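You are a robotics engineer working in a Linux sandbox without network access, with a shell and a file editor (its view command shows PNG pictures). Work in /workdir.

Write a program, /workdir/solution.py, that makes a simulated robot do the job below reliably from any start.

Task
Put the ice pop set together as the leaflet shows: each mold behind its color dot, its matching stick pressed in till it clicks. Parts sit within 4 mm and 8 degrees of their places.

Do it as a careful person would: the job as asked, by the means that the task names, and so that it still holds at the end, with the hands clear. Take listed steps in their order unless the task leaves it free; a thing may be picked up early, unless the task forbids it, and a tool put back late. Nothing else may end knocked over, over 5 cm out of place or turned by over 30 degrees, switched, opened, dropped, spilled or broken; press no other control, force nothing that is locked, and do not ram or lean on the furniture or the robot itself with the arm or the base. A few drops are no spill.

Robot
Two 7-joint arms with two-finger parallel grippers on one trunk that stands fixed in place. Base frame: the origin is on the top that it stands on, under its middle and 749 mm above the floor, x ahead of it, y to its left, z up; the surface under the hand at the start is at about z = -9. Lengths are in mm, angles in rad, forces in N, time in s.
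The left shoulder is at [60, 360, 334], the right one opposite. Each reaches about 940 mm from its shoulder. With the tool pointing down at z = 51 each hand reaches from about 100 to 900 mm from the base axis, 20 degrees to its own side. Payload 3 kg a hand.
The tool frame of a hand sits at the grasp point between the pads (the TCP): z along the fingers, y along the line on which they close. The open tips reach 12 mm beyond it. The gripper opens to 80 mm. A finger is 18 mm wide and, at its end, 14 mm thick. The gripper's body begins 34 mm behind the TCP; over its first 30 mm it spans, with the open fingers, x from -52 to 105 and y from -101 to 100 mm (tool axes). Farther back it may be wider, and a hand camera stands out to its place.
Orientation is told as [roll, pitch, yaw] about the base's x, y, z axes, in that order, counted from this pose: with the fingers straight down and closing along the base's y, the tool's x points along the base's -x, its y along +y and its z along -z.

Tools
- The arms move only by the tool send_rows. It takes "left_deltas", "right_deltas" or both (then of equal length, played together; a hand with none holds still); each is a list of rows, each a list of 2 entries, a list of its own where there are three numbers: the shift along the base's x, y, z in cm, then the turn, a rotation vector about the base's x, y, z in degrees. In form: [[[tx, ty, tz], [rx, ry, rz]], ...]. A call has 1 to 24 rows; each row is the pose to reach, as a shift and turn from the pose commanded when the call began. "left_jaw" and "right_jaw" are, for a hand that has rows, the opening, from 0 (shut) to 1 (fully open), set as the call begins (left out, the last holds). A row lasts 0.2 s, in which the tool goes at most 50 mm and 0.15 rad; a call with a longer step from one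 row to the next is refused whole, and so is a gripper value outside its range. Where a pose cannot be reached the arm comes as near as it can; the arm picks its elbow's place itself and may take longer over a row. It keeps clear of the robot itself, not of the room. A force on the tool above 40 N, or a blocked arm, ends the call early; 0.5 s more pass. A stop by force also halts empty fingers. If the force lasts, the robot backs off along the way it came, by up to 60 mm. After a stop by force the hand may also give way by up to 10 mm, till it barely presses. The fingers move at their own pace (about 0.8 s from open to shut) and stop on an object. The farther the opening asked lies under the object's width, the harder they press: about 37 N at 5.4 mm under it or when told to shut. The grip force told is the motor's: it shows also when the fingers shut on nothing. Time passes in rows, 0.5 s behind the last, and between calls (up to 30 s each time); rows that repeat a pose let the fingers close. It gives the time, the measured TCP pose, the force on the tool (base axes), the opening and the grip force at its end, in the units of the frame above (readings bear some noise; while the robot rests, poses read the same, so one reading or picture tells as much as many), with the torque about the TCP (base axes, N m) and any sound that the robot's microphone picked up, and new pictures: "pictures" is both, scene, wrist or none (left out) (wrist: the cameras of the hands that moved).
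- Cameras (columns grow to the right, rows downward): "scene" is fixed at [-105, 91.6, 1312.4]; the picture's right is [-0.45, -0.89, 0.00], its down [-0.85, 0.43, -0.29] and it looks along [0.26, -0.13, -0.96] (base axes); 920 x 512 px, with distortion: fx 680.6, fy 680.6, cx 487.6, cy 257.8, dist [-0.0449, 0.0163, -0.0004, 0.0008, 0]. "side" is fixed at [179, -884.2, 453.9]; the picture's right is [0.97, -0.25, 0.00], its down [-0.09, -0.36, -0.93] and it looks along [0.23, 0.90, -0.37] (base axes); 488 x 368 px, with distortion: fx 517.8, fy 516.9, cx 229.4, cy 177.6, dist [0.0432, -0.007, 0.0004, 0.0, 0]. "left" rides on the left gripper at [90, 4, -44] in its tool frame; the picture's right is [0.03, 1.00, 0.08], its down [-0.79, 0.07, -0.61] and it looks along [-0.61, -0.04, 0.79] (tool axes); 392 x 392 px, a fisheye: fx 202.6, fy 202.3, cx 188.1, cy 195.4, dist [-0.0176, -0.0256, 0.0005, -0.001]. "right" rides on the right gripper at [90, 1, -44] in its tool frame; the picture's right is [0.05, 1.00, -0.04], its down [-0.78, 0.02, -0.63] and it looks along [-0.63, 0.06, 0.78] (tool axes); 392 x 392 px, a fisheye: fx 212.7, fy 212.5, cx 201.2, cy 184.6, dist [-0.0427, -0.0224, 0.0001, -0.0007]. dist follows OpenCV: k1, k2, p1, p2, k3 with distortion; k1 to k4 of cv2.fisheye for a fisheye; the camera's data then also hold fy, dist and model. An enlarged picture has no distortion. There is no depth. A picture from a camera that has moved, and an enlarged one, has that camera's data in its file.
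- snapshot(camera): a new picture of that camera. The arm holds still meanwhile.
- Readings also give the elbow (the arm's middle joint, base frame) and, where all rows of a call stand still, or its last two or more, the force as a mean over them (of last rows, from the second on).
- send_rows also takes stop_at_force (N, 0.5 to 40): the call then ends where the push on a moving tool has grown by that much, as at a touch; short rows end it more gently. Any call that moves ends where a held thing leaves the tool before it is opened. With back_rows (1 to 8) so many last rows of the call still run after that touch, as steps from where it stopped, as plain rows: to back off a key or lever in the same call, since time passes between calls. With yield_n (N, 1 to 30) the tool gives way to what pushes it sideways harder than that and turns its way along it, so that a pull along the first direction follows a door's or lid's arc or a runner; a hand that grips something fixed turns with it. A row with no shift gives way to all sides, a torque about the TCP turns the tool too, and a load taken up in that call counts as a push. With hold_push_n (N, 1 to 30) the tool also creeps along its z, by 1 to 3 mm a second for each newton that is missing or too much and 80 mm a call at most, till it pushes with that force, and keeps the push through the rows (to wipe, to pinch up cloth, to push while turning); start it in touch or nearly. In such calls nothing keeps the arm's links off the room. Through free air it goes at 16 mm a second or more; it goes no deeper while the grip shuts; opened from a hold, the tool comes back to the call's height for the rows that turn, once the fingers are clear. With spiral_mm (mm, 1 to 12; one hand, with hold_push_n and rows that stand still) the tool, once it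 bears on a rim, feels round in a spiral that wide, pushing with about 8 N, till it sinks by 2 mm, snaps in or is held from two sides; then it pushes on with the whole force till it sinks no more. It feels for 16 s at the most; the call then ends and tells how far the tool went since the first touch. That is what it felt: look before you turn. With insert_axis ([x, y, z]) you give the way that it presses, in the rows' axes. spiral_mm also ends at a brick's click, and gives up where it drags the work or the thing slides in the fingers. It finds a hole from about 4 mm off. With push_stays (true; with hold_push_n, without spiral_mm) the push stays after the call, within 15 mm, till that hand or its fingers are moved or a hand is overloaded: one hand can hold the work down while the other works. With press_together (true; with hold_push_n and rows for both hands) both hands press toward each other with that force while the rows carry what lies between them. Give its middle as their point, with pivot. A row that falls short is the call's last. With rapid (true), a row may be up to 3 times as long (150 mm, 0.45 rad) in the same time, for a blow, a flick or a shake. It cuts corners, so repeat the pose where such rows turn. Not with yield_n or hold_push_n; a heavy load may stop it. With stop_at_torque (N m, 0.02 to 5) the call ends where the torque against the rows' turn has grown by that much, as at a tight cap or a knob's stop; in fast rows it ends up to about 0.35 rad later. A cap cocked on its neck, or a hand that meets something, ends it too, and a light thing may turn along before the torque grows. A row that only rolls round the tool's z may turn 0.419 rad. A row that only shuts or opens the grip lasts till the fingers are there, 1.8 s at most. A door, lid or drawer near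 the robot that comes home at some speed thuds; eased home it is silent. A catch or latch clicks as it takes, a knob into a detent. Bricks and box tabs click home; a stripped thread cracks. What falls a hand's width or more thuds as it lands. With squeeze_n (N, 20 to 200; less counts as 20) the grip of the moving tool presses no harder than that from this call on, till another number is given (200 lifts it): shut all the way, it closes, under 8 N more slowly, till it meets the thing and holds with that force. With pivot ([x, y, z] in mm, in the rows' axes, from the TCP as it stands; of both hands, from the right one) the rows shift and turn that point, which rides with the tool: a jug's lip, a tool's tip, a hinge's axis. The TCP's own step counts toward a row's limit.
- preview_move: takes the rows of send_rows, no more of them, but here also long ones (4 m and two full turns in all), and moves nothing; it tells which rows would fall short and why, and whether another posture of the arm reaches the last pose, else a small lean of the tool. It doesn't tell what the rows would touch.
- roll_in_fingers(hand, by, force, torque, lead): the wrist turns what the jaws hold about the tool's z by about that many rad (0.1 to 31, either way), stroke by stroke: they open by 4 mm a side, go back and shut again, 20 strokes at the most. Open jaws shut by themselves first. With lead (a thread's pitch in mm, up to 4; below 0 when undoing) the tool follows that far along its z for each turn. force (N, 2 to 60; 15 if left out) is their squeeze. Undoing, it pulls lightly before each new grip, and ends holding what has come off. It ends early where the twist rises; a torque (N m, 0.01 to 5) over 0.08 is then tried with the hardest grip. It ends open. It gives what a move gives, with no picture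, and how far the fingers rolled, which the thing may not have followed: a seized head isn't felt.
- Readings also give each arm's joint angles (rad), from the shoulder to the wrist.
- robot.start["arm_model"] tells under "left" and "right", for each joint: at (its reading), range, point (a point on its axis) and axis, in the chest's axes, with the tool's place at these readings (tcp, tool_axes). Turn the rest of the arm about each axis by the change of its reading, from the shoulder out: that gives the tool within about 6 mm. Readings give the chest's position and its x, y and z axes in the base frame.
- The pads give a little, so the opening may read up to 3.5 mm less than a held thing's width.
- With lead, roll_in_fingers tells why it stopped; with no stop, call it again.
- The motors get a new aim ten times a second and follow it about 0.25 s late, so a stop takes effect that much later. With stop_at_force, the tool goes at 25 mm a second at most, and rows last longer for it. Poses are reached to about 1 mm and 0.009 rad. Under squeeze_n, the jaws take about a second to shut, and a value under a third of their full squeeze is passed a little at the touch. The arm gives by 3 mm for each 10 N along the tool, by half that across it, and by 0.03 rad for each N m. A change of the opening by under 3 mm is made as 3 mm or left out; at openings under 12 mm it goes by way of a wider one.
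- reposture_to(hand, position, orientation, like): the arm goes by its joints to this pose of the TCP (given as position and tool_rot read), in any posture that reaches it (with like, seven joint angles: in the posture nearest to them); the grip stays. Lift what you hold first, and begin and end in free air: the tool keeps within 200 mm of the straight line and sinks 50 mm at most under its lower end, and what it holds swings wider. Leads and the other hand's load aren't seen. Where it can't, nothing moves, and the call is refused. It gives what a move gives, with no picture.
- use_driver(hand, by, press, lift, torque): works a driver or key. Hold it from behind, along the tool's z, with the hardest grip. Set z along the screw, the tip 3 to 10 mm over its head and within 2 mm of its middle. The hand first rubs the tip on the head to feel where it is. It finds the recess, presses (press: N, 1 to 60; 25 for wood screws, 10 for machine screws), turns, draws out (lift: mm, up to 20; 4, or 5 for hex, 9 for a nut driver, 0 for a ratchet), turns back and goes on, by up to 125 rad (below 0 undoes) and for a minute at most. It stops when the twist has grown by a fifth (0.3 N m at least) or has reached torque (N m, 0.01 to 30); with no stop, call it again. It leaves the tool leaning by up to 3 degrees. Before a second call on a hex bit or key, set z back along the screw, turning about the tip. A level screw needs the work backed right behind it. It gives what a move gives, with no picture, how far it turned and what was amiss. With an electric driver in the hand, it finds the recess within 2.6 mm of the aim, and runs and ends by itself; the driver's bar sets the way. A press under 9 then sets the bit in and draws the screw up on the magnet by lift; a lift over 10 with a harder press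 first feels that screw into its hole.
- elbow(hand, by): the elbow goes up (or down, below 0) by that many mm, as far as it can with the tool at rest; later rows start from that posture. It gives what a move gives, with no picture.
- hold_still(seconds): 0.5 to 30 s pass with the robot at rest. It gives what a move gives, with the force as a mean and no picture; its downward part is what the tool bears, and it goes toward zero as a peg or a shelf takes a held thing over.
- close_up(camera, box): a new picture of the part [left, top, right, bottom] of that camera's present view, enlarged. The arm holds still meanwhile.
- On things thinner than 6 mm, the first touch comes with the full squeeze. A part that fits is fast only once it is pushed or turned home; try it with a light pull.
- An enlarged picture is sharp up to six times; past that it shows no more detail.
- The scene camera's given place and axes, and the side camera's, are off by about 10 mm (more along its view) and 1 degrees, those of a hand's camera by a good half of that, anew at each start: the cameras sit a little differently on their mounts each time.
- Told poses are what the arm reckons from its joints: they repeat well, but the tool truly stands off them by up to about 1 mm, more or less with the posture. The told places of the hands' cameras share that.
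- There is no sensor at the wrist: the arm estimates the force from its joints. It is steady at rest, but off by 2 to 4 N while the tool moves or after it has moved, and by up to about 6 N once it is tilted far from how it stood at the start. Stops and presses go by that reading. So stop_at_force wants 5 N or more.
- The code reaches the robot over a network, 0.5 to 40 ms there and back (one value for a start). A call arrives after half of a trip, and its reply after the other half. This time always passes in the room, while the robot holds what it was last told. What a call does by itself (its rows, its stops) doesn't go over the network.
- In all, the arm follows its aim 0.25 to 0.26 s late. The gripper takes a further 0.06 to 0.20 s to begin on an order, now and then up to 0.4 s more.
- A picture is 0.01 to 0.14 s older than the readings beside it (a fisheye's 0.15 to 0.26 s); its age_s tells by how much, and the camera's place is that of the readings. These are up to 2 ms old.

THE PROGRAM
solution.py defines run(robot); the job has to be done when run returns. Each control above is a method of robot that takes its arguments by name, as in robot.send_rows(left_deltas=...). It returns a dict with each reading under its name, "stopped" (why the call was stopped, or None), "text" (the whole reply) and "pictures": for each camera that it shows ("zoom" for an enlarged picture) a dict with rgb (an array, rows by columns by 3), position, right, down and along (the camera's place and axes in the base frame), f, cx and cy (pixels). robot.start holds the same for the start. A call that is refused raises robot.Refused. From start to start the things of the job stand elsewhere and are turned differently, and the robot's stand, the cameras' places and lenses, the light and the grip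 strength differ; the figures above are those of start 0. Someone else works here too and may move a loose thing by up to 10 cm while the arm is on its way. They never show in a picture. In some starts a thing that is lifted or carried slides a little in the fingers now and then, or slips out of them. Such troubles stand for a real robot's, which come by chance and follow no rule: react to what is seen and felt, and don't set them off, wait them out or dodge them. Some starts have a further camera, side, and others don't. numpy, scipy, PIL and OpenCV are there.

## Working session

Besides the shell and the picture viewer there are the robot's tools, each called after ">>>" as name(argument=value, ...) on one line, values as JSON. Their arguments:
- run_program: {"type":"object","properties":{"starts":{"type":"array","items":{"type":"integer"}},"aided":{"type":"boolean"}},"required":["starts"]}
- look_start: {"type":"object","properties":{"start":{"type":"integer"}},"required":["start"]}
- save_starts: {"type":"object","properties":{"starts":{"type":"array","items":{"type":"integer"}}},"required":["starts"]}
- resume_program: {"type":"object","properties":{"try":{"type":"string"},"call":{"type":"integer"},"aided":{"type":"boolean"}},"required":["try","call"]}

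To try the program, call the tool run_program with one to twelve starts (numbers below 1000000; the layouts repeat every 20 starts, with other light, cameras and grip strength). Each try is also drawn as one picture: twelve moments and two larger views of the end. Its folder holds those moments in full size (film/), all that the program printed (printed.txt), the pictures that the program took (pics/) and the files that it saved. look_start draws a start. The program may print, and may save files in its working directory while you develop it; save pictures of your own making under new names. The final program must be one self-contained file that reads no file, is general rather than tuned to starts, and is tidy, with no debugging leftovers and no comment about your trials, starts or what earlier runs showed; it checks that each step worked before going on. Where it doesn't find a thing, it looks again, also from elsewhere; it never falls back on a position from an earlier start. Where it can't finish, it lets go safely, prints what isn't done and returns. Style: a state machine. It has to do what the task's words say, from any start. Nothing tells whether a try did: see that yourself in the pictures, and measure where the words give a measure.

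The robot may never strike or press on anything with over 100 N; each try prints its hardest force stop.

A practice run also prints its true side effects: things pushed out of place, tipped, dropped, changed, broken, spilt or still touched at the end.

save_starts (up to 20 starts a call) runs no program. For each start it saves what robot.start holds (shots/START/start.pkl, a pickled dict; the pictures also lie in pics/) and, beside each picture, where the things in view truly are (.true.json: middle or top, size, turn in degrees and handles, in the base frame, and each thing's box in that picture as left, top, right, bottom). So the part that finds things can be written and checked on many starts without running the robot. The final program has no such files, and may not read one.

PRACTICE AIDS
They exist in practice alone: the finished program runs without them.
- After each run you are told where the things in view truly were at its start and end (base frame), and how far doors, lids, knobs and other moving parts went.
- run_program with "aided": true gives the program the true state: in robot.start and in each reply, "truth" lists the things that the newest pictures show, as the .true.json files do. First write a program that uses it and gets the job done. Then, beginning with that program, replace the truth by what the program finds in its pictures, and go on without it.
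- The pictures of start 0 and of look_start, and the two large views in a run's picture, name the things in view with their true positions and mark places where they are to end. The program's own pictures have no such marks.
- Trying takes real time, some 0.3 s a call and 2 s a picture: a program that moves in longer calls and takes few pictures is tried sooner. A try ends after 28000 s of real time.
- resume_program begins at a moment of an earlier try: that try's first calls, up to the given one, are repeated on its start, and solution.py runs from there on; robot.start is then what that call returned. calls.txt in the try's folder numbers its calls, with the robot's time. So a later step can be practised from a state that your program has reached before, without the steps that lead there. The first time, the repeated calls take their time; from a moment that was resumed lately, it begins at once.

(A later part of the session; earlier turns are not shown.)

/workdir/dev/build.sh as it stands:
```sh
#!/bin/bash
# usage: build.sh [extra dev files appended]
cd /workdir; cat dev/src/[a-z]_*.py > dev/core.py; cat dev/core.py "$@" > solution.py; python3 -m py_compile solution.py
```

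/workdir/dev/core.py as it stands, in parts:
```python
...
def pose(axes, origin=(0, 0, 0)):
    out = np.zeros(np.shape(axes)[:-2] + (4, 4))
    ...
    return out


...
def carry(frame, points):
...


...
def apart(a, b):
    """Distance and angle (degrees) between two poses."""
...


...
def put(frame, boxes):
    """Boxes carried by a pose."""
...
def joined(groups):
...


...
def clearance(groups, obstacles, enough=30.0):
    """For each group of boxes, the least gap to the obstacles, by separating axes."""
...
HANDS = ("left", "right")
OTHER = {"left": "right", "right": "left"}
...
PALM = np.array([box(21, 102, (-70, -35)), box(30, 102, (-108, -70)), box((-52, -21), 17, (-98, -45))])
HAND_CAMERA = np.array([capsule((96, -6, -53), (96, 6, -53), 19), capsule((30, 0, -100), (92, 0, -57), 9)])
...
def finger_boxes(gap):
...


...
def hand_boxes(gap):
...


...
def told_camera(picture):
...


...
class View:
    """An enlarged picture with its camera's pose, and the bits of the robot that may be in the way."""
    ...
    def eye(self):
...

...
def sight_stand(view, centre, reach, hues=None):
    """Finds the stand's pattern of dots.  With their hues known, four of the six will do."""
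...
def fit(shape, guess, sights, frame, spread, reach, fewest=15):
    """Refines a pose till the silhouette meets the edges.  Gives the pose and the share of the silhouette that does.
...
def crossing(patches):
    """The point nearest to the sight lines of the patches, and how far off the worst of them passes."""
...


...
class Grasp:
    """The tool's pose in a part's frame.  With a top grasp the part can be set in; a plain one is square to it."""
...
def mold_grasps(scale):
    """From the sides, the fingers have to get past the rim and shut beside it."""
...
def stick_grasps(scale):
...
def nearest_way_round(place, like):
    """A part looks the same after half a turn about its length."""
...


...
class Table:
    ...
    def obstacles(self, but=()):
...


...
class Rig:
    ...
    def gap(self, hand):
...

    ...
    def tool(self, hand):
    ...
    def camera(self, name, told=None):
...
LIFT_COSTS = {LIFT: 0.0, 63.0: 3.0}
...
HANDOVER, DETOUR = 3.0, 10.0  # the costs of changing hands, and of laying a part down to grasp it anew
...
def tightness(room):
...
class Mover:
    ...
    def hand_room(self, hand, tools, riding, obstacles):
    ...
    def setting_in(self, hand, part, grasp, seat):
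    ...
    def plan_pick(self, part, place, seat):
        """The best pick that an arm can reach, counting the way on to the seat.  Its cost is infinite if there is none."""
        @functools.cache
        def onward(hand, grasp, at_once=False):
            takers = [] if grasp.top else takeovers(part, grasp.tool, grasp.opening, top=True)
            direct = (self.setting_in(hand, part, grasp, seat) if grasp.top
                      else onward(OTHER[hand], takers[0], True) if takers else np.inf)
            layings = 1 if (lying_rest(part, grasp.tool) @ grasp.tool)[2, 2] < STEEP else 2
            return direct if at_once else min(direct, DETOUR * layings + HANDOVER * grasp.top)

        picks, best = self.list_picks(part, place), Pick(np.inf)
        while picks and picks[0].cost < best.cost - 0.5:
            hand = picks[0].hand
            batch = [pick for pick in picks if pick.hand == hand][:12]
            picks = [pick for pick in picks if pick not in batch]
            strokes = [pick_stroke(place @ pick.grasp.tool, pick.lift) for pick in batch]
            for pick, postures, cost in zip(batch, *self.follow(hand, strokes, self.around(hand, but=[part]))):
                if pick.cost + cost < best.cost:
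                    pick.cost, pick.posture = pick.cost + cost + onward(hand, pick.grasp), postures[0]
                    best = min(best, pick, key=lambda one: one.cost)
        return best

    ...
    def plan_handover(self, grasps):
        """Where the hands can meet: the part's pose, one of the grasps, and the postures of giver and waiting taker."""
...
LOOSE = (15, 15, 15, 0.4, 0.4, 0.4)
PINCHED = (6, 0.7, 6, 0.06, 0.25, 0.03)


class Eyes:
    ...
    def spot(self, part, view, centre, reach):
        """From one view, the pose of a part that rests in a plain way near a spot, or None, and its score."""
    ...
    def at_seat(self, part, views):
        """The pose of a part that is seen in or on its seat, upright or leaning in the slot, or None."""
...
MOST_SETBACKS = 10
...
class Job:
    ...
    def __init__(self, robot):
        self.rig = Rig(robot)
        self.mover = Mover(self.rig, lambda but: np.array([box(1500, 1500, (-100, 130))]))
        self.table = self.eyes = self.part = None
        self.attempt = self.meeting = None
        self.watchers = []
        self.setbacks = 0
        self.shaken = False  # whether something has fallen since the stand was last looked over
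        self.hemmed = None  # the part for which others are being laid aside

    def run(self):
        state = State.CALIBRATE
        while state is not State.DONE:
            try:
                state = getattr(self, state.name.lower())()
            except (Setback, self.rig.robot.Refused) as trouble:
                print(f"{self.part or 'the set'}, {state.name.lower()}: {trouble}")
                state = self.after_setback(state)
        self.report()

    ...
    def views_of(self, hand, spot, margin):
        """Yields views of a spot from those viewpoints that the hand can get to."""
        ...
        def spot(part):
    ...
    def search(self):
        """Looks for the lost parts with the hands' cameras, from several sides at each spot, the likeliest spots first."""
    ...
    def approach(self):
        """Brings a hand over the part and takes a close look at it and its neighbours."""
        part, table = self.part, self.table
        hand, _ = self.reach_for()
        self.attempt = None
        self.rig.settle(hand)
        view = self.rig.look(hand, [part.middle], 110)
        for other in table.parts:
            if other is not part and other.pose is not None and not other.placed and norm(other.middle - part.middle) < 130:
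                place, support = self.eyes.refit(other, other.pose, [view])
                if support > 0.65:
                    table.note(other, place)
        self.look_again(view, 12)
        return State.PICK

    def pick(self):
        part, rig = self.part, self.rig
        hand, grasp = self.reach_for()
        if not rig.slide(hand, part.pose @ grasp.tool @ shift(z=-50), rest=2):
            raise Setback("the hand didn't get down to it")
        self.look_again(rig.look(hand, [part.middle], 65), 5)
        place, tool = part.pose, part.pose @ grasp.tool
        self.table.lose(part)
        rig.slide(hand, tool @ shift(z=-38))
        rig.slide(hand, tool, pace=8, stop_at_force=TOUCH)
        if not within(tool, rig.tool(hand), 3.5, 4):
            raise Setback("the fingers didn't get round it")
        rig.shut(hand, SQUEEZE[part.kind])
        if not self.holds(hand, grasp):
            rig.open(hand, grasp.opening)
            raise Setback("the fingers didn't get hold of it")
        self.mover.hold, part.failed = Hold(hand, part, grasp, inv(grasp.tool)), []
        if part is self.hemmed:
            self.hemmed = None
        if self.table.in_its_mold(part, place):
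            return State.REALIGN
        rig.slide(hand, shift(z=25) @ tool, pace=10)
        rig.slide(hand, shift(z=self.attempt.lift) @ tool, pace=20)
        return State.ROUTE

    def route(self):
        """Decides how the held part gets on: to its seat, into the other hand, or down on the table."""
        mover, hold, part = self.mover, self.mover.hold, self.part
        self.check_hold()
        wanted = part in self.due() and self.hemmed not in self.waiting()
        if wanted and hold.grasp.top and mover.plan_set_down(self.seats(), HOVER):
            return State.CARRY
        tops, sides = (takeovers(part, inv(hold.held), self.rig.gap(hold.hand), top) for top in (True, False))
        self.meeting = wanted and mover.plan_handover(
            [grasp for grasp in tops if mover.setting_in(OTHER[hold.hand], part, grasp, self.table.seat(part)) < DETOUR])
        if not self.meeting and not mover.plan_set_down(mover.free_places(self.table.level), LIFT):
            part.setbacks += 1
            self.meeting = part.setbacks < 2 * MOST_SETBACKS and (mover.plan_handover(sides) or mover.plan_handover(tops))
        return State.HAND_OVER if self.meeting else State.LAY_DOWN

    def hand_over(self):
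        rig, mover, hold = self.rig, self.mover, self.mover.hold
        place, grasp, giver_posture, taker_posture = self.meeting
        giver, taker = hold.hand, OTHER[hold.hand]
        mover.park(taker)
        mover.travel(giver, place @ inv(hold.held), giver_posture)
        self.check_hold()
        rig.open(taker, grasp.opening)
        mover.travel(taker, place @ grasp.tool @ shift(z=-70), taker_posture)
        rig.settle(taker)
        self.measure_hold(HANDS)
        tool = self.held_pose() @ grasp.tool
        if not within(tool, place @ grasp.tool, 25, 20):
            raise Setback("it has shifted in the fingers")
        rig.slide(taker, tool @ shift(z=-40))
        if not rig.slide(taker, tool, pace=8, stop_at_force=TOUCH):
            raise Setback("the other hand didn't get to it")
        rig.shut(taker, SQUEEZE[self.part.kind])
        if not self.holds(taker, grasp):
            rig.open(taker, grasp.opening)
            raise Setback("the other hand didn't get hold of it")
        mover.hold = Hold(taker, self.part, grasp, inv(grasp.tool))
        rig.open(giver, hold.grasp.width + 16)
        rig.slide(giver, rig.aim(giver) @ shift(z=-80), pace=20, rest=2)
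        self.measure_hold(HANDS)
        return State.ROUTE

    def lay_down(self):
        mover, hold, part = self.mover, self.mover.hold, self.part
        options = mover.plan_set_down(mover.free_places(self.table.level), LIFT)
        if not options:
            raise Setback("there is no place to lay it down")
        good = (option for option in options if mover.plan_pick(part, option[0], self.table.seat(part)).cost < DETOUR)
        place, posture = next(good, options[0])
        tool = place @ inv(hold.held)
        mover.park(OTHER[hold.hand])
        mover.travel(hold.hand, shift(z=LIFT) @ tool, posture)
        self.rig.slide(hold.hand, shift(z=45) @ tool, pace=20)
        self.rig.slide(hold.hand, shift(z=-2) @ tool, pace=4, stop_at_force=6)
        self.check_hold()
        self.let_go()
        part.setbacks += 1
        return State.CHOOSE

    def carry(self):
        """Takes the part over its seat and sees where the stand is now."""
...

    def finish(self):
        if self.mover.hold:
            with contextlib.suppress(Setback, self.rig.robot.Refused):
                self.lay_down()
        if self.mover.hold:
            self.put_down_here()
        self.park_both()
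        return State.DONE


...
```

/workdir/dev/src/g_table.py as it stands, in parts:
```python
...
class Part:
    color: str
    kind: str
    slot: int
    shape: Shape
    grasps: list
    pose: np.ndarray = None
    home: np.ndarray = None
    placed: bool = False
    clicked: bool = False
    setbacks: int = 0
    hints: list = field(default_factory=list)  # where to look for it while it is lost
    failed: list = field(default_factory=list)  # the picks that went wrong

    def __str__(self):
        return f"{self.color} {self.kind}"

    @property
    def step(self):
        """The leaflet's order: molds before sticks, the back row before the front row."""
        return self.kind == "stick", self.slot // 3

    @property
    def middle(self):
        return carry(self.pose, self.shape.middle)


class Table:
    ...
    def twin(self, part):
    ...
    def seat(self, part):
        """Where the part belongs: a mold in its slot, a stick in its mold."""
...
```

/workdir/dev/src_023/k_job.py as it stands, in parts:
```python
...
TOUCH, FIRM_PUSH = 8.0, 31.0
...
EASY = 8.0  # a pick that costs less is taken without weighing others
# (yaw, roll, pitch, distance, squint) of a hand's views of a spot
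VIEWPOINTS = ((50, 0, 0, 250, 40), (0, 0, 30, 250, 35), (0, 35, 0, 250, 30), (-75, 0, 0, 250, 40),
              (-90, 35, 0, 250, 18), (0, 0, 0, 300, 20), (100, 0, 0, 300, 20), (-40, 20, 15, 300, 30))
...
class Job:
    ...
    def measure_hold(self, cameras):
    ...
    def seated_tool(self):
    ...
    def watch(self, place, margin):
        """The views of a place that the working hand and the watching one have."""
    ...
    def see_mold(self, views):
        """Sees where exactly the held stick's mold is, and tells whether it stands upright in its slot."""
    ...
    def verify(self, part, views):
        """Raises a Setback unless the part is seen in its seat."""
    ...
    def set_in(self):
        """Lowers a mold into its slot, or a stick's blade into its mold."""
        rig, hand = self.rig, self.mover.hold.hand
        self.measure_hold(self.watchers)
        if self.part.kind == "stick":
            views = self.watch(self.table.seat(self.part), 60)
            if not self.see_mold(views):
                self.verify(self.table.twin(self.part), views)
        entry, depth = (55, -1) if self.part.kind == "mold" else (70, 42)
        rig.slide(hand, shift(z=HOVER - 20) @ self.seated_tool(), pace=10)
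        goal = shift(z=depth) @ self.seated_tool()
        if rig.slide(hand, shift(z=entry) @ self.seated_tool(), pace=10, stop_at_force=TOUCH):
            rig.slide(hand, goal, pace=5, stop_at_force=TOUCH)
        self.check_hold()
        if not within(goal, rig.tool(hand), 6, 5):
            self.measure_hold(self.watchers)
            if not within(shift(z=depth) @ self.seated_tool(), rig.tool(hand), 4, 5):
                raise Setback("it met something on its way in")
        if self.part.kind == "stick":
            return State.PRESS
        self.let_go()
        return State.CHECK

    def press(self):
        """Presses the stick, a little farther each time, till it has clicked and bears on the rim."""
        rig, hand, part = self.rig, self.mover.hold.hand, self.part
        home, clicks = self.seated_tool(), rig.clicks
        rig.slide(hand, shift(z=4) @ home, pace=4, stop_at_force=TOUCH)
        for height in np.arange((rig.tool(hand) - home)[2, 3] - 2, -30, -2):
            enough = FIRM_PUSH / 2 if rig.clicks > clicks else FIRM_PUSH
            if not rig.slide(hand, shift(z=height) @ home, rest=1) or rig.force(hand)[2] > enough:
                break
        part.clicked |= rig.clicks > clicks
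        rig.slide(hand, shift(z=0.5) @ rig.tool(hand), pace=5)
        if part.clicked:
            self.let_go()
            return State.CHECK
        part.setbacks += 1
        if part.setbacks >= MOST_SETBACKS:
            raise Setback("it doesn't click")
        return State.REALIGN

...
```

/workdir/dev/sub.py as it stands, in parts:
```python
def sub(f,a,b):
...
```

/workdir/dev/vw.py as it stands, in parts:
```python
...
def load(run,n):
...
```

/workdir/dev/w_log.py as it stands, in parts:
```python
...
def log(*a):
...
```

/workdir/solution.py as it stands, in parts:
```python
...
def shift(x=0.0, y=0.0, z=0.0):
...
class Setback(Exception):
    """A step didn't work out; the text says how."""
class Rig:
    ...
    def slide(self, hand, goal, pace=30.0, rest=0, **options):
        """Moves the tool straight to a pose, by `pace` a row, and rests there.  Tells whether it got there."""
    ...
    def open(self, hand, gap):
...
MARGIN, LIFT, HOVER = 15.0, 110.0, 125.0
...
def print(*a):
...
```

```bash
cd /workdir/dev && python3 - <<'E'
from sub import *
sub('k_job.py','''        rig, hand = self.rig, self.mover.hold.hand
        self.measure_hold(self.watchers)
        if self.part.kind == "stick":
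            views = self.watch(self.table.seat(self.part), 60)
            if not self.see_mold(views):
                self.verify(self.table.twin(self.part), views)
        entry, depth = (55, -1) if self.part.kind == "mold" else (70, 42)
        rig.slide(hand, shift(z=HOVER - 20) @ self.seated_tool(), pace=10)
        goal = shift(z=depth) @ self.seated_tool()
        if rig.slide(hand, shift(z=entry) @ self.seated_tool(), pace=10, stop_at_force=TOUCH):
''','''        rig, hand, part = self.rig, self.mover.hold.hand, self.part
        self.measure_hold(self.watchers)
        if part.kind == "stick":
            views = self.watch(self.table.seat(part), 60)
            if not self.see_mold(views):
                self.verify(self.table.twin(part), views)
        entry, depth = (55, -1) if part.kind == "mold" else (70, 42)
        aside = self.table.stand[:3, :3] @ SIDESTEPS[part.bumps % len(SIDESTEPS)]
        rig.slide(hand, shift(z=HOVER - 20) @ self.seated_tool(), pace=10)
        goal = shift(z=depth) @ self.seated_tool()
        if rig.slide(hand, shift(*aside + entry * Z) @ self.seated_tool(), pace=10, stop_at_force=TOUCH):
''')
sub('k_job.py','''                raise Setback("it met something on its way in")
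        if self.part.kind == "stick":''','''                part.bumps += 1
                raise Setback("it met something on its way in")
        if part.kind == "stick":''')
sub('k_job.py','''# (yaw, roll, pitch, distance, squint) of a hand's views of a spot
''','''# how far off its measured line a part is let in, after so many bumps against an edge
SIDESTEPS = 2 * np.array([0 * X, 0 * X, Y, -Y, X, -X])
# (yaw, roll, pitch, distance, squint) of a hand's views of a spot
''')
sub('g_table.py','''    setbacks: int = 0
''','''    setbacks: int = 0
    bumps: int = 0
''')
E
./build.sh; sed -n '46,200p' src/c_arm.py; cat src/d_view.py src/e_stand.py; python3 -m pyflakes --version; python3 - <<'E'
import ast,re,collections
s=open('/workdir/solution.py').read(); t=ast.parse(s)
words=collections.Counter(re.findall(r'[A-Za-z_]\w*',s))
loads=collections.Counter(n.id for n in ast.walk(t) if isinstance(n,ast.Name) and isinstance(n.ctx,ast.Load))+collections.Counter(n.attr for n in ast.walk(t) if isinstance(n,ast.Attribute) and isinstance(n.ctx,ast.Load))
for n in ast.walk(t):
    if isinstance(n,(ast.FunctionDef,ast.ClassDef)) and not loads[n.name]: print('unused def',n.name)
    if isinstance(n,ast.Name) and isinstance(n.ctx,ast.Store) and not loads[n.id] and n.id!='_': print('unused',n.id,n.lineno)
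    if isinstance(n,ast.Attribute) and isinstance(n.ctx,ast.Store) and not loads[n.attr]: print('unused attr',n.attr,n.lineno)
    if isinstance(n,(ast.Import,ast.ImportFrom)):
        for a in n.names:
            if not loads[a.asname or a.name]: print('unused import',a.name)
    if isinstance(n,ast.FunctionDef):
        ld={m.id for m in ast.walk(n) if isinstance(m,ast.Name) and isinstance(m.ctx,ast.Load)}
        st={m.id for m in ast.walk(n) if isinstance(m,ast.Name) and isinstance(m.ctx,ast.Store)}|{a.arg for a in n.args.args}
        if st-ld-{'_','self'}: print(n.name,st-ld-{'_','self'})
print([ (i+1,len(l)) for i,l in enumerate(s.split('\n')) if len(l)>120])
E
```

```text
        self.link_joints = [link[0] for link in links]
        self.links = np.array([capsule(*link[1:]) for link in links])
        foot = shoulder * (1, 1, 0)
        self.column = np.array([capsule(foot, shoulder, 60), capsule(foot, foot + 120 * Z, 92),
                                capsule(shoulder - Z, shoulder, 92), put(shift(*foot), box((-140, 70), 85, (-15, 2)))])

    def frames(self, postures):
        out, frame = [], np.eye(4)
        for screw, angles in zip(self.screws, (postures - self.rest).T[..., None, None]):
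            frame = frame @ (np.eye(4) + np.sin(angles) * screw + (1 - np.cos(angles)) * (screw @ screw))
            out.append(frame)
        return np.stack(out, 1)

    def tools(self, postures):
        return self.frames(postures)[:, -1] @ self.rest_tool

    def bulk(self, postures, riding):
        """Boxes of the links and of all that rides on the tool."""
        frames = self.frames(postures)
        return np.concatenate([put(frames[:, self.link_joints], self.links),
                               put(frames[:, -1:] @ self.rest_tool, riding)], 1)

    def twists(self, postures):
        """How each joint moves the tool: shift of the base's origin and turn, 6 by 7."""
        frames = self.frames(postures)
        axes = (frames[..., :3, :3] @ self.axes[..., None])[..., 0]
        points = (frames[..., :3, :3] @ self.points[..., None])[..., 0] + frames[..., :3, 3]
        return np.concatenate([np.cross(points, axes), axes], 2).swapaxes(1, 2), frames[:, -1] @ self.rest_tool

    def crowding(self, postures):
        return np.maximum(0, postures - self.high + 0.3) - np.maximum(0, self.low + 0.3 - postures)

    def strain(self, postures):
        """How ill a posture lends itself to straight moves of the tool."""
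        _, lean, swing, bend, twist, _, _ = postures.T
        leaning_back, stretched = ramp(lean, -1.0, -1.5), ramp(bend, 1.0, 0.6)
        strain = 0.5 * swing ** 2 + 15 * (self.crowding(postures) ** 2).sum(1) + 2 * (leaning_back + stretched)
        return np.where((abs(twist) > 2.2) & (lean < 0.2), np.inf, strain)

    def solve(self, goals, seeds, relax=0):
        """Postures for tool poses, and which of them reach.  For `relax` rounds the strain is eased too."""
        postures, lever = np.array(seeds, float), 300.0
        for left in range(relax + 12, -1, -1):
            jacobian, tools = self.twists(postures)
            miss = np.hstack([(goals - tools)[:, :3, 3] / lever, spin(goals @ inv(tools))])
            if left == 0:
                return postures, norm(miss, axis=1) < 0.004
            jacobian[:, :3] += np.cross(jacobian[:, 3:], tools[:, :3, 3:], axis=1)
            jacobian[:, :3] /= lever
            freedom = np.clip(np.minimum(postures - self.low, self.high - postures) / 0.2, 0, 1) ** 3
            weighted = (jacobian * freedom[:, None]).swapaxes(1, 2)
            inverse = weighted @ inv(jacobian @ weighted + 3e-4 * np.eye(6))
            ease = np.zeros_like(postures)
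            if left > 12:
                ease = -self.crowding(postures)
                ease[:, 2] += 0.15 * (0.6 * np.array(seeds)[:, 2] - postures[:, 2])
            rest = miss - np.einsum("nij,nj->ni", jacobian, ease)
            step = ease + np.einsum("nij,nj->ni", inverse, rest)
            step /= np.maximum(1, abs(step).max(1, keepdims=True) / 0.4)
            postures = np.clip(postures + step, self.low + 0.05, self.high - 0.05)

    def seeds(self, goal):
        """Elbow-up postures to begin the search for a tool pose from.  A wrist turned outward reaches close to the foot."""
        reach = goal[:3, 3] - self.points[0]
        heading = np.sign(self.axes[0, 2]) * np.arctan2(reach[1], reach[0])
        kinds = ((-0.4, 0, 0, 0.9), (-0.4, -0.8, -0.8, 0.9), (-0.4, 0.8, 0.8, 0.9), (0.5, -1.2, -2.3, 0), (0.5, 1.2, 2.3, 0))
        return np.array([(heading - swing, lean, swing, 2.5, twist, bend, roll)
                         for lean, swing, twist, bend in kinds for roll in (-2.8, -0.8, 1.2)])


# ---------------------------------------------------------------- pictures

def told_camera(picture):
    return pose(np.column_stack([picture["right"], picture["down"], picture["along"]]), picture["position"])


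def raw_pixels(lens, local):
    """Where points given in a camera's frame fall in its plain picture."""
    radius = np.maximum(norm(local[:, :2], axis=1), 1e-9)
    angle = np.minimum(np.arctan2(radius, local[:, 2]), 1.1)
    ideal = angle if lens.get("model") == "fisheye" else np.tan(angle)
    k1, k2 = lens.get("dist", (0, 0))[:2]
    bent = ideal * (1 + k1 * ideal ** 2 + k2 * ideal ** 4)
    return local[:, :2] * (lens["f"] * bent / radius)[:, None] + (lens["cx"], lens["cy"])


def sample(image, pixels):
    """Values of an image at a 2-D array of pixel positions."""
    return cv2.remap(image, pixels.astype(np.float32), None, cv2.INTER_LINEAR, borderMode=cv2.BORDER_REPLICATE)


def ramp(values, low, high):
    return np.clip((values - low) / (high - low), 0, 1)


def hue_gap(hue, other):
    return abs((hue - other + 180) % 360 - 180)


class View:
    """An enlarged picture with its camera's pose, and the bits of the robot that may be in the way."""

    def __init__(self, name, picture, camera, white, blinds):
        self.rgb = (picture["rgb"] / white).astype(np.float32)
        self.hsv = cv2.cvtColor(cv2.GaussianBlur(self.rgb, (0, 0), 0.8), cv2.COLOR_RGB2HSV)
        self.focal, self.middle = picture["f"], np.array([picture["cx"], picture["cy"]])
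        self.name, self.camera, self.blinds = name, camera, blinds

    @property
    def eye(self):
        return self.camera[:3, 3]

    def depth(self, points):
        return np.maximum((points - self.eye) @ self.camera[:3, 2], 1.0)

    def pixels(self, points):
        across = (points - self.eye) @ self.camera[:3, :2]
        return self.focal * across / self.depth(points)[..., None] + self.middle

    def covers(self, pixels, border=2):
        return ((pixels >= border) & (pixels < np.array(self.rgb.shape[1::-1]) - 1 - border)).all(-1)

    def rays(self, pixels):
        return (pixels - self.middle) / self.focal @ self.camera[:3, :2].T + self.camera[:3, 2]

    def on_level(self, pixels, z):
        rays = self.rays(pixels)
        return self.eye + rays * (z - self.eye[2]) / rays[..., 2:]

    def tint(self, hue, leeway):
        """How strongly each pixel has this hue."""
        hues, saturation, value = np.moveaxis(self.hsv, 2, 0)
        return saturation * ramp(hue_gap(hues, hue), 2.2 * leeway, leeway) * ramp(value, 2, 12)

    def paleness(self):
        return -np.minimum(self.hsv[..., 1], 0.35)


# ---------------------------------------------------------------- finding the stand

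def find_dots(view, centre, reach):
    """Round color dots on white, on the level of `centre` and within reach of it: places, hues, whites."""
    pitch = 0.5
    span = np.arange(-reach, reach, pitch)
    places = (grid(span, span, [0]) + centre).reshape(len(span), len(span), 3)
    pixels = view.pixels(places)
    top = cv2.GaussianBlur(sample(view.rgb, pixels), (0, 0), 1.0) + 1
    white = cv2.morphologyEx(top, cv2.MORPH_CLOSE, np.ones((33, 33), np.uint8))
    ink = (1 - (top / white).min(2)) * view.covers(pixels)
    _, labels, stats, middles = cv2.connectedComponentsWithStats((ink > 0.36).astype(np.uint8))
    radius, half = DOT_RADIUS / pitch, 18
    offsets = np.moveaxis(np.mgrid[-half:half + 1, -half:half + 1], 0, 2)
    dots = []
    for label in np.nonzero(abs(np.log(stats[:, 4] / (np.pi * radius ** 2) + 1e-9)) < 0.6)[0]:
        column, row = np.round(middles[label]).astype(int)
        window = np.s_[max(row - half, 0):row + half + 1, max(column - half, 0):column + half + 1]
        if ink[window].shape != offsets.shape[:2] or not view.covers(pixels[window], 0).all():
            continue
        own = np.sqrt(stats[label, 4] / np.pi)
        away = norm(offsets + (row, column) - middles[label, ::-1], axis=2)
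        paper = np.median(top[window][(away > own + 2) & (away < own + 5)], axis=0)
        tint = np.median(top[window][away < 0.6 * own], axis=0) / paper
        hue, saturation, _ = cv2.cvtColor(tint[None, None].astype(np.float32), cv2.COLOR_RGB2HSV)[0, 0]
        if (labels[window][away < own] == label).mean() < 0.9 or saturation < 0.3:
            continue
        weight = ramp(ink[window] / (1 - tint.min()), 0.25, 0.75) * (away < own + 3)
        dots.append((np.tensordot(weight, places[window]) / weight.sum(), hue, paper))
    return [np.array(column) for column in zip(*dots)] if dots else [np.zeros((0, 3)), np.zeros(0), np.zeros((0, 3))]


def lay_over(model, seen):
    """The level pose and the scale that bring model points onto seen ones."""
    a, b = [(p - p.mean(0)) @ (1, 1j, 0) for p in (model, seen)]
    factor = np.vdot(a, b) / np.vdot(a, a)
    frame = turn(Z, np.degrees(np.angle(factor)))
    return shift(*(seen.mean(0) - carry(frame, model.mean(0) * abs(factor)))) @ frame, abs(factor)


@dataclass
class Sighting:
    """The stand's dots in one view, in the order of its slots."""
    view: View
    slots: np.ndarray
    places: np.ndarray
    hues: np.ndarray
    white: np.ndarray

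    def __post_init__(self):
        self.pixels = self.view.pixels(self.places)


def sight_stand(view, centre, reach, hues=None):
    """Finds the stand's pattern of dots.  With their hues known, four of the six will do."""
    places, seen_hues, whites = find_dots(view, centre, reach)
    best, best_score = None, -np.inf
    for pair in itertools.permutations(range(len(places)), 2):
        for slots in ([0, 1], [1, 2], [3, 4], [4, 5]):
            frame, scale = lay_over(DOTS[slots], places[list(pair)])
            if not 0.8 < scale < 1.2:
                continue
            gaps = norm(carry(frame, DOTS * scale)[:, None] - places, axis=2)
            nearest, found = gaps.argmin(1), gaps.min(1) < 5
            if hues is not None:
                found &= hue_gap(seen_hues[nearest], hues) < 20
            if found.sum() < (6 if hues is None else 4):
                continue
            nearest = nearest[found]
            white = np.median(whites[nearest], axis=0)
            plate = sample(view.rgb, view.pixels(carry(frame, PLATE_SPOTS * scale))[None])[0]
            score = found.sum() - np.minimum(abs(np.log((plate + 1) / white)).max(1), 0.5).mean()
            if score > best_score:
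                best_score = score
                best = Sighting(view, np.nonzero(found)[0], places[nearest], seen_hues[nearest], white / white.mean())
    return best


def name_colors(hues):
    names = list(HUES)
    _, order = linear_sum_assignment(hue_gap(hues[:, None], np.array([HUES[name] for name in names])) ** 2)
    return [names[k] for k in order]


def calibrate(shots, stand, scale):
    """Adjusts camera mounts, joint offsets and the stand together so that all sightings agree.

    A shot is (camera's name, the arm's twists or None, sighting).
    """
    cameras = ("scene",) + HANDS
    spread = np.r_[8, 8, 15, [0.015] * 3, ([4] * 3 + [0.008] * 3) * 2, [0.0012] * 14]

    def unpack(x):
        errors = x[5:] * spread
        return (stand @ flat_pose(*x[:4]), scale + x[4] / 100,
                dict(zip(cameras, map(nudge, errors[:18].reshape(3, 6)))), dict(zip(HANDS, errors[18:].reshape(2, 7))))

    def misses(x):
        frame, size, mounts, offsets = unpack(x)
        out = []
        for name, twists, seen in shots:
            camera = seen.view.camera @ mounts[name]
            if twists is not None:
                camera = nudge(twists @ offsets[name]) @ camera
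            local = carry(inv(camera) @ frame, DOTS[seen.slots] * size)
            out.append(local[:, :2] - (seen.pixels - seen.view.middle) / seen.view.focal * local[:, 2:])
        return np.concatenate(out).ravel()

    x = least_squares(lambda x: np.r_[misses(x) / 0.08, x[5:]], np.zeros(5 + len(spread))).x
    return *unpack(x), np.sqrt(np.mean(misses(x) ** 2))


unused def __init__
unused def __init__
unused def __init__
unused def on_level
unused def __post_init__
unused def __str__
unused def __init__
unused def __init__
unused def __init__
unused def __init__
unused def __init__
unused def survey
unused def choose
unused def make_room
unused def search
unused def approach
unused def hand_over
unused def set_in
unused def press
unused def realign
unused def check
unused def inspect
unused def recover
unused def finish
[(191, 126), (247, 125), (322, 124), (325, 125), (739, 128), (957, 123), (1174, 121), (1248, 134), (1262, 130), (1266, 123), (1293, 123), (1300, 129), (1304, 123), (1313, 122), (1318, 126), (1323, 130), (1421, 130), (1426, 122), (1450, 121), (1484, 123), (1567, 121), (1663, 126), (1702, 128), (1745, 125), (1783, 128), (1808, 121), (1835, 123), (1862, 124), (1903, 121), (1906, 122)]
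python3.13: No module named pyflakes
```

```bash
cd /workdir && grep "yellow mold" runs/023_start65/log.txt | head -18 | cut -c1-150; grep "purple mold" runs/023_start67/log.txt | head -12 | cut -c1-150; awk 'length>120 {print FILENAME":"FNR": "$0}' dev/src/*.py
```

```text
  49.8   spot yellow mold [13] 0.87 0.89 [416.1 379.4  11.7] 
  49.8   spot yellow mold [14] 0.68 0.62 [ 424.3 -153.3   39. ] 
  49.8   spot yellow mold [13] 0.87 0.89 [416.1 379.4  11.7] 
  49.8   spot yellow mold [14] 0 0.62 None
  49.8   plan yellow mold cost 6.4 left z -49 w 39 open 52 tilt 4 lift 110 [-0.4 -0.2  0.4  3.   0.2  0.3  0. ]
  49.8 == APPROACH yellow mold call 43
  49.8   plan yellow mold cost 6.4 left z -49 w 39 open 52 tilt 4 lift 110 [-0.4 -0.2  0.4  3.   0.2  0.3  0. ]
  67.1   refit yellow mold [15] [0.75] [8.3 0.8] 
  67.1 == PICK yellow mold call 47
  67.1   plan yellow mold cost 6.2 left z -49 w 39 open 52 tilt 4 lift 110 [-0.1 -0.2  0.   2.9 -0.   0.3  0.2]
  72.4   refit yellow mold [16] [0.94] [5.9 0.5] 
  72.4 PRINT yellow mold, pick: it isn't where it was
  72.4 == RECOVER yellow mold call 51
  76.7 == SURVEY yellow mold call 54
  78.5   spot yellow mold [19] 0.89 0.89 [416.  379.6  11.7] 
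  78.5   spot yellow mold [20] 0 0.62 None
  78.5   spot yellow mold [19] 0.89 0.89 [416.  379.6  11.7] 
  78.5   spot yellow mold [20] 0 0.62 None
  53.3   spot purple mold [13] 0.5 0.62 None
  53.3   spot purple mold [14] 0.34 0.62 None
  53.3   spot purple mold [13] 0.5 0.62 None
  53.3   spot purple mold [14] 0 0.62 None
  53.3 == SEARCH purple mold call 42
  92.7   locate purple mold [15, 16, 17, 18, 19] 0.64 0.63 [221.2 367.2  20. ] 
 117.1   locate purple mold [20, 21, 22] 0.96 0.96 [221.3 366.4  16.3] 
 117.1 == CHOOSE purple mold call 77
 316.3   refit purple mold [47] [0.65] [4.4 1.6] 
 441.1   plan purple mold cost 19.7 left z -24 w 43 open 56 tilt 10 lift 63 [-0.6  0.3  0.8  2.7  2.7 -0.4  0.7]
 530.3   plan purple mold cost 19.7 left z -24 w 43 open 56 tilt 10 lift 63 [-0.6  0.3  0.8  2.7  2.7 -0.4  0.7]
 554.0   refit purple mold [73] [0.83] [3.5 1.6] 
dev/src/b_shapes.py:33:         self.core = max(self.boxes, key=lambda one: np.sort(one[3, :3])[1:].prod())[:3, 3]  # the middle of the broadest piece
dev/src/c_arm.py:33:         self.screws = pose(np.cross(np.eye(3), self.axes[:, None]), np.cross(self.points, self.axes)) - np.diag([0, 0, 0, 1])
dev/src/c_arm.py:108:         """Elbow-up postures to begin the search for a tool pose from.  A wrist turned outward reaches close to the foot."""
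dev/src/c_arm.py:111:         kinds = ((-0.4, 0, 0, 0.9), (-0.4, -0.8, -0.8, 0.9), (-0.4, 0.8, 0.8, 0.9), (0.5, -1.2, -2.3, 0), (0.5, 1.2, 2.3, 0))
dev/src/g_table.py:26:                 grasps.append(Grasp(tool, width * scale, width * scale + spare, cost + (back / 9) ** 4 + 8 / spare, top, plain))
dev/src/h_rig.py:67:         blinds = joined(put(self.tool(hand), joined([finger_boxes(self.gap(hand)), PALM, *[HAND_CAMERA] * (hand != name)]))
dev/src/i_plan.py:170:         """Goes one leg of a way by the joints.  What the robot refuses is gone by halves, the shortest bits straight."""
dev/src/i_plan.py:244:         fitting = (clearance(hands, self.obstacles([part, *but])) > 0.5) & (clearance(hands[:, 6:], put(place, part.shape.boxes)) > 4)
dev/src/i_plan.py:258:             picks += [Pick(cost + LIFT_COSTS[lift] + tightness(room), hand, grasp, lift) for lift, room in zip(LIFT_COSTS, rooms)]
dev/src/i_plan.py:262:         """The best pick that an arm can reach, counting the way on to the seat.  Its cost is infinite if there is none."""
dev/src/i_plan.py:289:         """Rows of shifts that take a lying part over the table without pushing anything, to the most open places first."""
dev/src/i_plan.py:296:         openness = [np.log1p(len(self.fitting_grasps(part, move @ part.pose))) - norm(move[:3, 3]) / 150 for move in moves[free]]
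dev/src/i_plan.py:300:         """How shut fingers can draw a part to where it can be picked: hand, first and last tool pose, posture; or None."""
dev/src/i_plan.py:309:         starts = np.array([start @ shift(*-np.clip(100 * -start[2, :3], (-9, -14, 11), (9, 14, 11))) for start in starts])
dev/src/i_plan.py:314:             costs = tightness(self.hand_room(hand, strokes, hand_boxes(0), around).min(1) - 1) + abs(leans[:, 1:]).sum(1) / 20
dev/src/i_plan.py:319:                 if np.isfinite(costs[best[k]] + efforts[k]) and np.isfinite(self.plan_pick(part, way[-1] @ part.pose, seat).cost):
dev/src/j_eyes.py:50:         pairs = [pair for two in itertools.combinations(patches, 2) for pair in itertools.product(*two) if crossing(pair)[1] < 12]
dev/src/j_eyes.py:55:             return max((fit(shape, start, sights, shift(*carry(start, shape.middle)), LOOSE, 10, 80) for start in starts),
dev/src/j_eyes.py:79:         leans, spread = ((0, 15, -15, 30, -30), PINCHED) if len(views) > 1 else ((0,), (*PINCHED[:3], 0.02, 0.003, 0.02))
dev/src/j_eyes.py:113:         """Finds the stand after it may have been moved: by its dots, its outline, or as a pale panel near where it was."""
dev/src/k_job.py:70:         print(f"Not done: {', '.join(undone)}." if undone else "All molds are in the stand and all sticks have clicked.")
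dev/src/k_job.py:166:         room = clearance(put(self.rig.tool(hold.hand), np.array([finger_boxes(gap) for gap in gaps])), self.table.obstacles())
dev/src/k_job.py:205:         near.sort(key=lambda other: (not self.mover.fitting_grasps(part, part.pose, [other]), norm(other.middle - part.middle)))
dev/src/k_job.py:248:             sightings = (sight_stand(view, stand[:3, 3], 150, first.hues) for view in self.views_of(hand, stand[:3, 3], 110))
dev/src/k_job.py:286:             return max((eyes.spot(part, view, centre, 400) for view, centre in zip(views, centres)), key=lambda found: found[1])
dev/src/k_job.py:311:         cost = functools.cache(lambda part: self.mover.plan_pick(part, part.pose, table.seat(part)).cost + part.setbacks)
dev/src/k_job.py:338:         """Looks for the lost parts with the hands' cameras, from several sides at each spot, the likeliest spots first."""
dev/src/k_job.py:365:             if other is not part and other.pose is not None and not other.placed and norm(other.middle - part.middle) < 130:
dev/src/k_job.py:406:             [grasp for grasp in tops if mover.setting_in(OTHER[hold.hand], part, grasp, self.table.seat(part)) < DETOUR])
dev/src/k_job.py:409:             self.meeting = part.setbacks < 2 * MOST_SETBACKS and (mover.plan_handover(sides) or mover.plan_handover(tops))
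```

```bash
cd /workdir/dev && python3 - <<'E'
from sub import *
sub('b_shapes.py','''        self.core = max(self.boxes, key=lambda one: np.sort(one[3, :3])[1:].prod())[:3, 3]  # the middle of the broadest piece
''','''        broadest = max(self.boxes, key=lambda one: np.sort(one[3, :3])[1:].prod())
        self.core = broadest[:3, 3]
''')
sub('c_arm.py','''        self.screws = pose(np.cross(np.eye(3), self.axes[:, None]), np.cross(self.points, self.axes)) - np.diag([0, 0, 0, 1])
''','''        self.screws = pose(np.cross(np.eye(3), self.axes[:, None]), np.cross(self.points, self.axes))
        self.screws[:, 3, 3] = 0
''')
sub('c_arm.py','''"""Elbow-up postures to begin the search for a tool pose from.  A wrist turned outward reaches close to the foot."""''',
'''"""Elbow-up postures to search for a tool pose from.  A wrist turned outward reaches close to the foot."""''')
sub('c_arm.py','''(-0.4, 0.8, 0.8, 0.9), (0.5, -1.2''','''(-0.4, 0.8, 0.8, 0.9),
                 (0.5, -1.2''')
sub('d_view.py','''    def rays(self, pixels):
        return (pixels - self.middle) / self.focal @ self.camera[:3, :2].T + self.camera[:3, 2]

    def on_level(self, pixels, z):
        rays = self.rays(pixels)
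        return self.eye + rays * (z - self.eye[2]) / rays[..., 2:]

''','')
sub('g_table.py','''                grasps.append(Grasp(tool, width * scale, width * scale + spare, cost + (back / 9) ** 4 + 8 / spare, top, plain))
''','''                cost += (back / 9) ** 4 + 8 / spare
                grasps.append(Grasp(tool, width * scale, width * scale + spare, cost, top, plain))
''')
sub('h_rig.py','''        blinds = joined(put(self.tool(hand), joined([finger_boxes(self.gap(hand)), PALM, *[HAND_CAMERA] * (hand != name)]))
                        for hand in HANDS)
        return View(name, picture, self.camera(name, told_camera(picture)), self.whites[name], blinds)
''','''        blinds = [put(self.tool(hand), joined([finger_boxes(self.gap(hand)), PALM])) for hand in HANDS]
        blinds += [put(self.tool(hand), HAND_CAMERA) for hand in HANDS if hand != name]
        return View(name, picture, self.camera(name, told_camera(picture)), self.whites[name], joined(blinds))
''')
sub('i_plan.py','''"""Goes one leg of a way by the joints.  What the robot refuses is gone by halves, the shortest bits straight."""''',
'''"""Goes one leg by the joints.  What the robot refuses is gone by halves, the shortest bits straight."""''')
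sub('i_plan.py','''        fitting = (clearance(hands, self.obstacles([part, *but])) > 0.5) & (clearance(hands[:, 6:], put(place, part.shape.boxes)) > 4)
        return list(itertools.compress(grasps, fitting))
''','''        hand_free = clearance(hands, self.obstacles([part, *but])) > 0.5
        palm_free = clearance(hands[:, 6:], put(place, part.shape.boxes)) > 4
        return list(itertools.compress(grasps, hand_free & palm_free))
''')
sub('i_plan.py','''hand, grasp, lift) for lift, room in zip(LIFT_COSTS, rooms)]''','''hand, grasp, lift)
                      for lift, room in zip(LIFT_COSTS, rooms)]''')
sub('i_plan.py','''"""The best pick that an arm can reach, counting the way on to the seat.  Its cost is infinite if there is none."""''',
'''"""The best pick within reach, counting the way on to the seat.  Its cost is infinite if there is none."""''')
sub('i_plan.py','''"""Rows of shifts that take a lying part over the table without pushing anything, to the most open places first."""''',
'''"""Rows of shifts that slide a lying part away without pushing anything, to the most open places first."""''')
sub('i_plan.py',''' / 150 for move in moves[free]]''',''' / 150
                    for move in moves[free]]''')
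sub('i_plan.py','''"""How shut fingers can draw a part to where it can be picked: hand, first and last tool pose, posture; or None."""''',
'''"""How shut fingers can draw a part to where it can be picked: hand, first and last pose, posture; or None."""''')
sub('i_plan.py','''        starts = np.array([start @ shift(*-np.clip(100 * -start[2, :3], (-9, -14, 11), (9, 14, 11))) for start in starts])
''','''        lowest = np.clip(-100 * starts[:, 2, :3], (-9, -14, 11), (9, 14, 11))
        starts = np.array([start @ shift(*-corner) for start, corner in zip(starts, lowest)])
''')
sub('i_plan.py','''            costs = tightness(self.hand_room(hand, strokes, hand_boxes(0), around).min(1) - 1) + abs(leans[:, 1:]).sum(1) / 20
''','''            room = self.hand_room(hand, strokes, hand_boxes(0), around).min(1)
            costs = tightness(room - 1) + abs(leans[:, 1:]).sum(1) / 20
''')
sub('i_plan.py','''                if np.isfinite(costs[best[k]] + efforts[k]) and np.isfinite(self.plan_pick(part, way[-1] @ part.pose, seat).cost):
''','''                reachable = np.isfinite(costs[best[k]] + efforts[k])
                if reachable and np.isfinite(self.plan_pick(part, way[-1] @ part.pose, seat).cost):
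''')
sub('j_eyes.py','''for pair in itertools.product(*two) if crossing(pair)[1] < 12]''','''for pair in itertools.product(*two)
                 if crossing(pair)[1] < 12]''')
sub('j_eyes.py','''            return max((fit(shape, start, sights, shift(*carry(start, shape.middle)), LOOSE, 10, 80) for start in starts),
                       key=lambda found: found[1], default=(None, 0.0))
''','''            fits = (fit(shape, start, sights, shift(*carry(start, shape.middle)), LOOSE, 10, 80) for start in starts)
            return max(fits, key=lambda found: found[1], default=(None, 0.0))
''')
sub('j_eyes.py','''        leans, spread = ((0, 15, -15, 30, -30), PINCHED) if len(views) > 1 else ((0,), (*PINCHED[:3], 0.02, 0.003, 0.02))
''','''        leans, spread = ((0, 15, -15, 30, -30), PINCHED) if len(views) > 1 else ((0,), PINCHED_SQUARE)
''')
sub('j_eyes.py','''PINCHED = (6, 0.7, 6, 0.06, 0.25, 0.03)
''','''PINCHED = (6, 0.7, 6, 0.06, 0.25, 0.03)
PINCHED_SQUARE = (6, 0.7, 6, 0.02, 0.003, 0.02)
''')
sub('j_eyes.py','''"""Finds the stand after it may have been moved: by its dots, its outline, or as a pale panel near where it was."""''',
'''"""Finds the stand, which may have been moved: by its dots, by its outline, or as a pale panel nearby."""''')
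sub('k_job.py','''        print(f"Not done: {', '.join(undone)}." if undone else "All molds are in the stand and all sticks have clicked.")
''','''        if undone:
            print(f"Not done: {', '.join(undone)}.")
        else:
            print("All molds are in the stand and all sticks have clicked.")
''')
sub('k_job.py','''        room = clearance(put(self.rig.tool(hold.hand), np.array([finger_boxes(gap) for gap in gaps])), self.table.obstacles())
''','''        fingers = put(self.rig.tool(hold.hand), np.array([finger_boxes(gap) for gap in gaps]))
        room = clearance(fingers, self.table.obstacles())
''')
sub('k_job.py','''[other]), norm(other.middle - part.middle)))''','''[other]),
                                     norm(other.middle - part.middle)))''')
sub('k_job.py','''            sightings = (sight_stand(view, stand[:3, 3], 150, first.hues) for view in self.views_of(hand, stand[:3, 3], 110))
''','''            views = self.views_of(hand, stand[:3, 3], 110)
            sightings = (sight_stand(view, stand[:3, 3], 150, first.hues) for view in views)
''')
sub('k_job.py','''            return max((eyes.spot(part, view, centre, 400) for view, centre in zip(views, centres)), key=lambda found: found[1])
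''','''            finds = (eyes.spot(part, view, centre, 400) for view, centre in zip(views, centres))
            return max(finds, key=lambda found: found[1])
''')
sub('k_job.py','''        cost = functools.cache(lambda part: self.mover.plan_pick(part, part.pose, table.seat(part)).cost + part.setbacks)
''','''
        @functools.cache
        def cost(part):
            return self.mover.plan_pick(part, part.pose, table.seat(part)).cost + part.setbacks

''')
sub('k_job.py','''"""Looks for the lost parts with the hands' cameras, from several sides at each spot, the likeliest spots first."""''',
'''"""Looks for a lost part with the hands' cameras, from several sides at each spot, the likeliest first."""''')
sub('k_job.py','''        for other in table.parts:
            if other is not part and other.pose is not None and not other.placed and norm(other.middle - part.middle) < 130:
''','''        loose = [other for other in table.parts if other.pose is not None and not other.placed]
        for other in loose:
            if other is not part and norm(other.middle - part.middle) < 130:
''')
sub('k_job.py','''        self.meeting = wanted and mover.plan_handover(
            [grasp for grasp in tops if mover.setting_in(OTHER[hold.hand], part, grasp, self.table.seat(part)) < DETOUR])
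''','''        taker, seat = OTHER[hold.hand], self.table.seat(part)
        self.meeting = wanted and mover.plan_handover(
            [grasp for grasp in tops if mover.setting_in(taker, part, grasp, seat) < DETOUR])
''')
sub('k_job.py','''            self.meeting = part.setbacks < 2 * MOST_SETBACKS and (mover.plan_handover(sides) or mover.plan_handover(tops))
''','''            if part.setbacks < 2 * MOST_SETBACKS:
                self.meeting = mover.plan_handover(sides) or mover.plan_handover(tops)
''')
sub('k_job.py','''            except (Setback, self.rig.robot.Refused) as trouble:
''','''            except self.troubles as trouble:
''')
sub('k_job.py','''contextlib.suppress(Setback, self.rig.robot.Refused)''','''contextlib.suppress(*self.troubles)''')
sub('k_job.py','''        self.hemmed = None  # the part for which others are being laid aside
''','''        self.hemmed = None  # the part for which others are being laid aside
        # A refused call, and a view or plan that is too poor to reckon with, count as setbacks too.
        self.troubles = Setback, robot.Refused, ValueError, IndexError, cv2.error
''')
sub('k_job.py','''    def pick(self):
''','''    def pick(self):
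        """Looks once more from just above the part, grasps it and lifts it."""
''')
sub('k_job.py','''    def hand_over(self):
''','''    def hand_over(self):
        """Passes the part to the other hand in mid-air."""
''')
sub('k_job.py','''    def lay_down(self):
''','''    def lay_down(self):
        """Lays the part on an open spot, if possible one where it is easy to grasp anew."""
''')
sub('k_job.py','''    def finish(self):
''','''    def finish(self):
        """Puts down what is still held and takes both hands clear."""
''')
E
./build.sh dev/w_log.py; awk 'length>120' core.py; wc core.py; grep -n "\.rays\|on_level" core.py w_*.py
cat > /tmp/t.py <<'E'
import sys,glob,re,os; sys.path.insert(0,'/workdir/dev')
from vw import *
res=[]
for run in sorted(glob.glob('/workdir/runs/02[0-3]_start*')):
    run=os.path.basename(run); L=open(f'/workdir/runs/{run}/log.txt').read().split('\n')
    for a,b in zip(L,L[1:]):
        m=re.search(r'refit (\w+ \w+) \[([\d, ]+)\] \[([\d.]+)\] (\[.*?\])(.*)',b)
        if '== CHECK' in a and m:
            ns=[int(x) for x in m[2].split(',')]
            vs=[load(run,n) for n in ns]; v,tb,eyes=vs[0]; views=[x[0] for x in vs]; p=tb.by[m[1]]
            pl=eyes.at_seat(p,views); seat=tb.seat(p)
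            d=None if pl is None else np.array(apart(nearest_way_round(pl,seat),seat))
            old=np.array(m[4].strip('[]').split(),float)
            if d is None or d[0]>3.5 or d[1]>3 or old[0]>3.5 or old[1]>4 or float(m[3])<0.7: print(run,m[1],ns,m[3],old,'->',d,m[5],flush=True)
            res.append(d)
print(len(res))
E
python3 /tmp/t.py
```

```text
  2093  12281 103762 core.py
020_start48 red mold [51, 52] 0.91 [2.4 4.3] -> [3.26 0.11]  ERR [ 0.9 -2.6 -1.2] tilt 4/0
020_start51 red mold [43, 44] 0.92 [2.1 5.3] -> [1.01 0.12]  ERR [ 0.4 -3.5 -0.8] tilt 5/0
021_start40 orange mold [49, 50] 0.27 [17.7 11.5] -> None  ERR [ 1.  17.9  3.8] tilt 11/88
021_start40 green mold [144, 145] 0.88 [1.6 4.9] -> [2.49 1.26]  ERR [ 0.7 -3.5 -0.1] tilt 5/0
Still running in the background as job /tmp/bash_jobs.1000/32bcfb2bfd29 (pid 8721).
```

```bash
cat /tmp/bash_jobs.1000/32bcfb2bfd29/stdout /tmp/bash_jobs.1000/32bcfb2bfd29/stderr; ls -d /workdir/runs/02[0-3]_start* | wc -l; cd /workdir/dev; python3 -c "
from core import *
import time
t=time.time(); mold_grasps(1.0); print(time.time()-t); t=time.time(); stick_grasps(1.0); print(time.time()-t)"
```

```text
  2093  12281 103762 core.py
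020_start48 red mold [51, 52] 0.91 [2.4 4.3] -> [3.26 0.11]  ERR [ 0.9 -2.6 -1.2] tilt 4/0
020_start51 red mold [43, 44] 0.92 [2.1 5.3] -> [1.01 0.12]  ERR [ 0.4 -3.5 -0.8] tilt 5/0
021_start40 orange mold [49, 50] 0.27 [17.7 11.5] -> None  ERR [ 1.  17.9  3.8] tilt 11/88
021_start40 green mold [144, 145] 0.88 [1.6 4.9] -> [2.49 1.26]  ERR [ 0.7 -3.5 -0.1] tilt 5/0
021_start48 red mold [143, 144] 0.9 [2.  4.9] -> [2.66 0.31]  ERR [ 0.4 -3.2 -0.7] tilt 5/0
021_start51 purple mold [105, 106] 0.89 [2.  5.5] -> [3.08 0.16]  ERR [ 0.4 -4.2 -0.5] tilt 6/0
021_start58 purple mold [159, 160] 0.88 [1.  6.5] -> [2.   0.42]  ERR [-1.1 -4.8  0.9] tilt 6/0
022_start43 purple mold [103, 104] 0.85 [1.  5.8] -> [2.17 0.26]  ERR [-0.8 -4.5  1.1] tilt 6/0
32
3.000680446624756
0.19057750701904297
```

```bash
kill -- -$(cat /tmp/bash_jobs.1000/32bcfb2bfd29/pid); cd /workdir && cat dev/w_drop.py && dev/build.sh dev/w_log.py
```

```text
CAP=26; _P=0.11; _MAXD=4
def _drop(rig,hand):
    j=_G['job']; _G['drops']=_G.get('drops',0)+1; log('DROP',j.part,rig.tool(hand)[:3,3])
    z=[[[0,0,0],[0,0,0]]]
    rig.robot.send_rows(**{hand+'_deltas':z*2,hand+'_jaw':min(1,(rig.gap(hand)+24)/80)})
    rig.reading.update(rig.robot.send_rows(**{hand+'_deltas':z*2,hand+'_jaw':0.0}))
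    raise Setback('it left the fingers (injected)')
def _rng():
    if 'rng' not in _G: _G['rng']=np.random.default_rng(int(abs(_G['job'].rig.lenses['scene']['position'][0])*1000))
    return _G['rng']
_adv=Mover.advance
def _advance(self,hand,tool,posture,halvings=3):
    if self.carries(hand) and _G.get('drops',0)<_MAXD and _rng().random()<_P*(1.8 if self.hold.part.kind=='stick' else 0.8):
        q=self.rig.posture(hand); q=q+_rng().uniform(0.1,1)*(posture-q)
        _adv(self,hand,self.rig.arms[hand].tools(q[None])[0],q,0); _drop(self.rig,hand)
    _adv(self,hand,tool,posture,halvings)
Mover.advance=_advance
```

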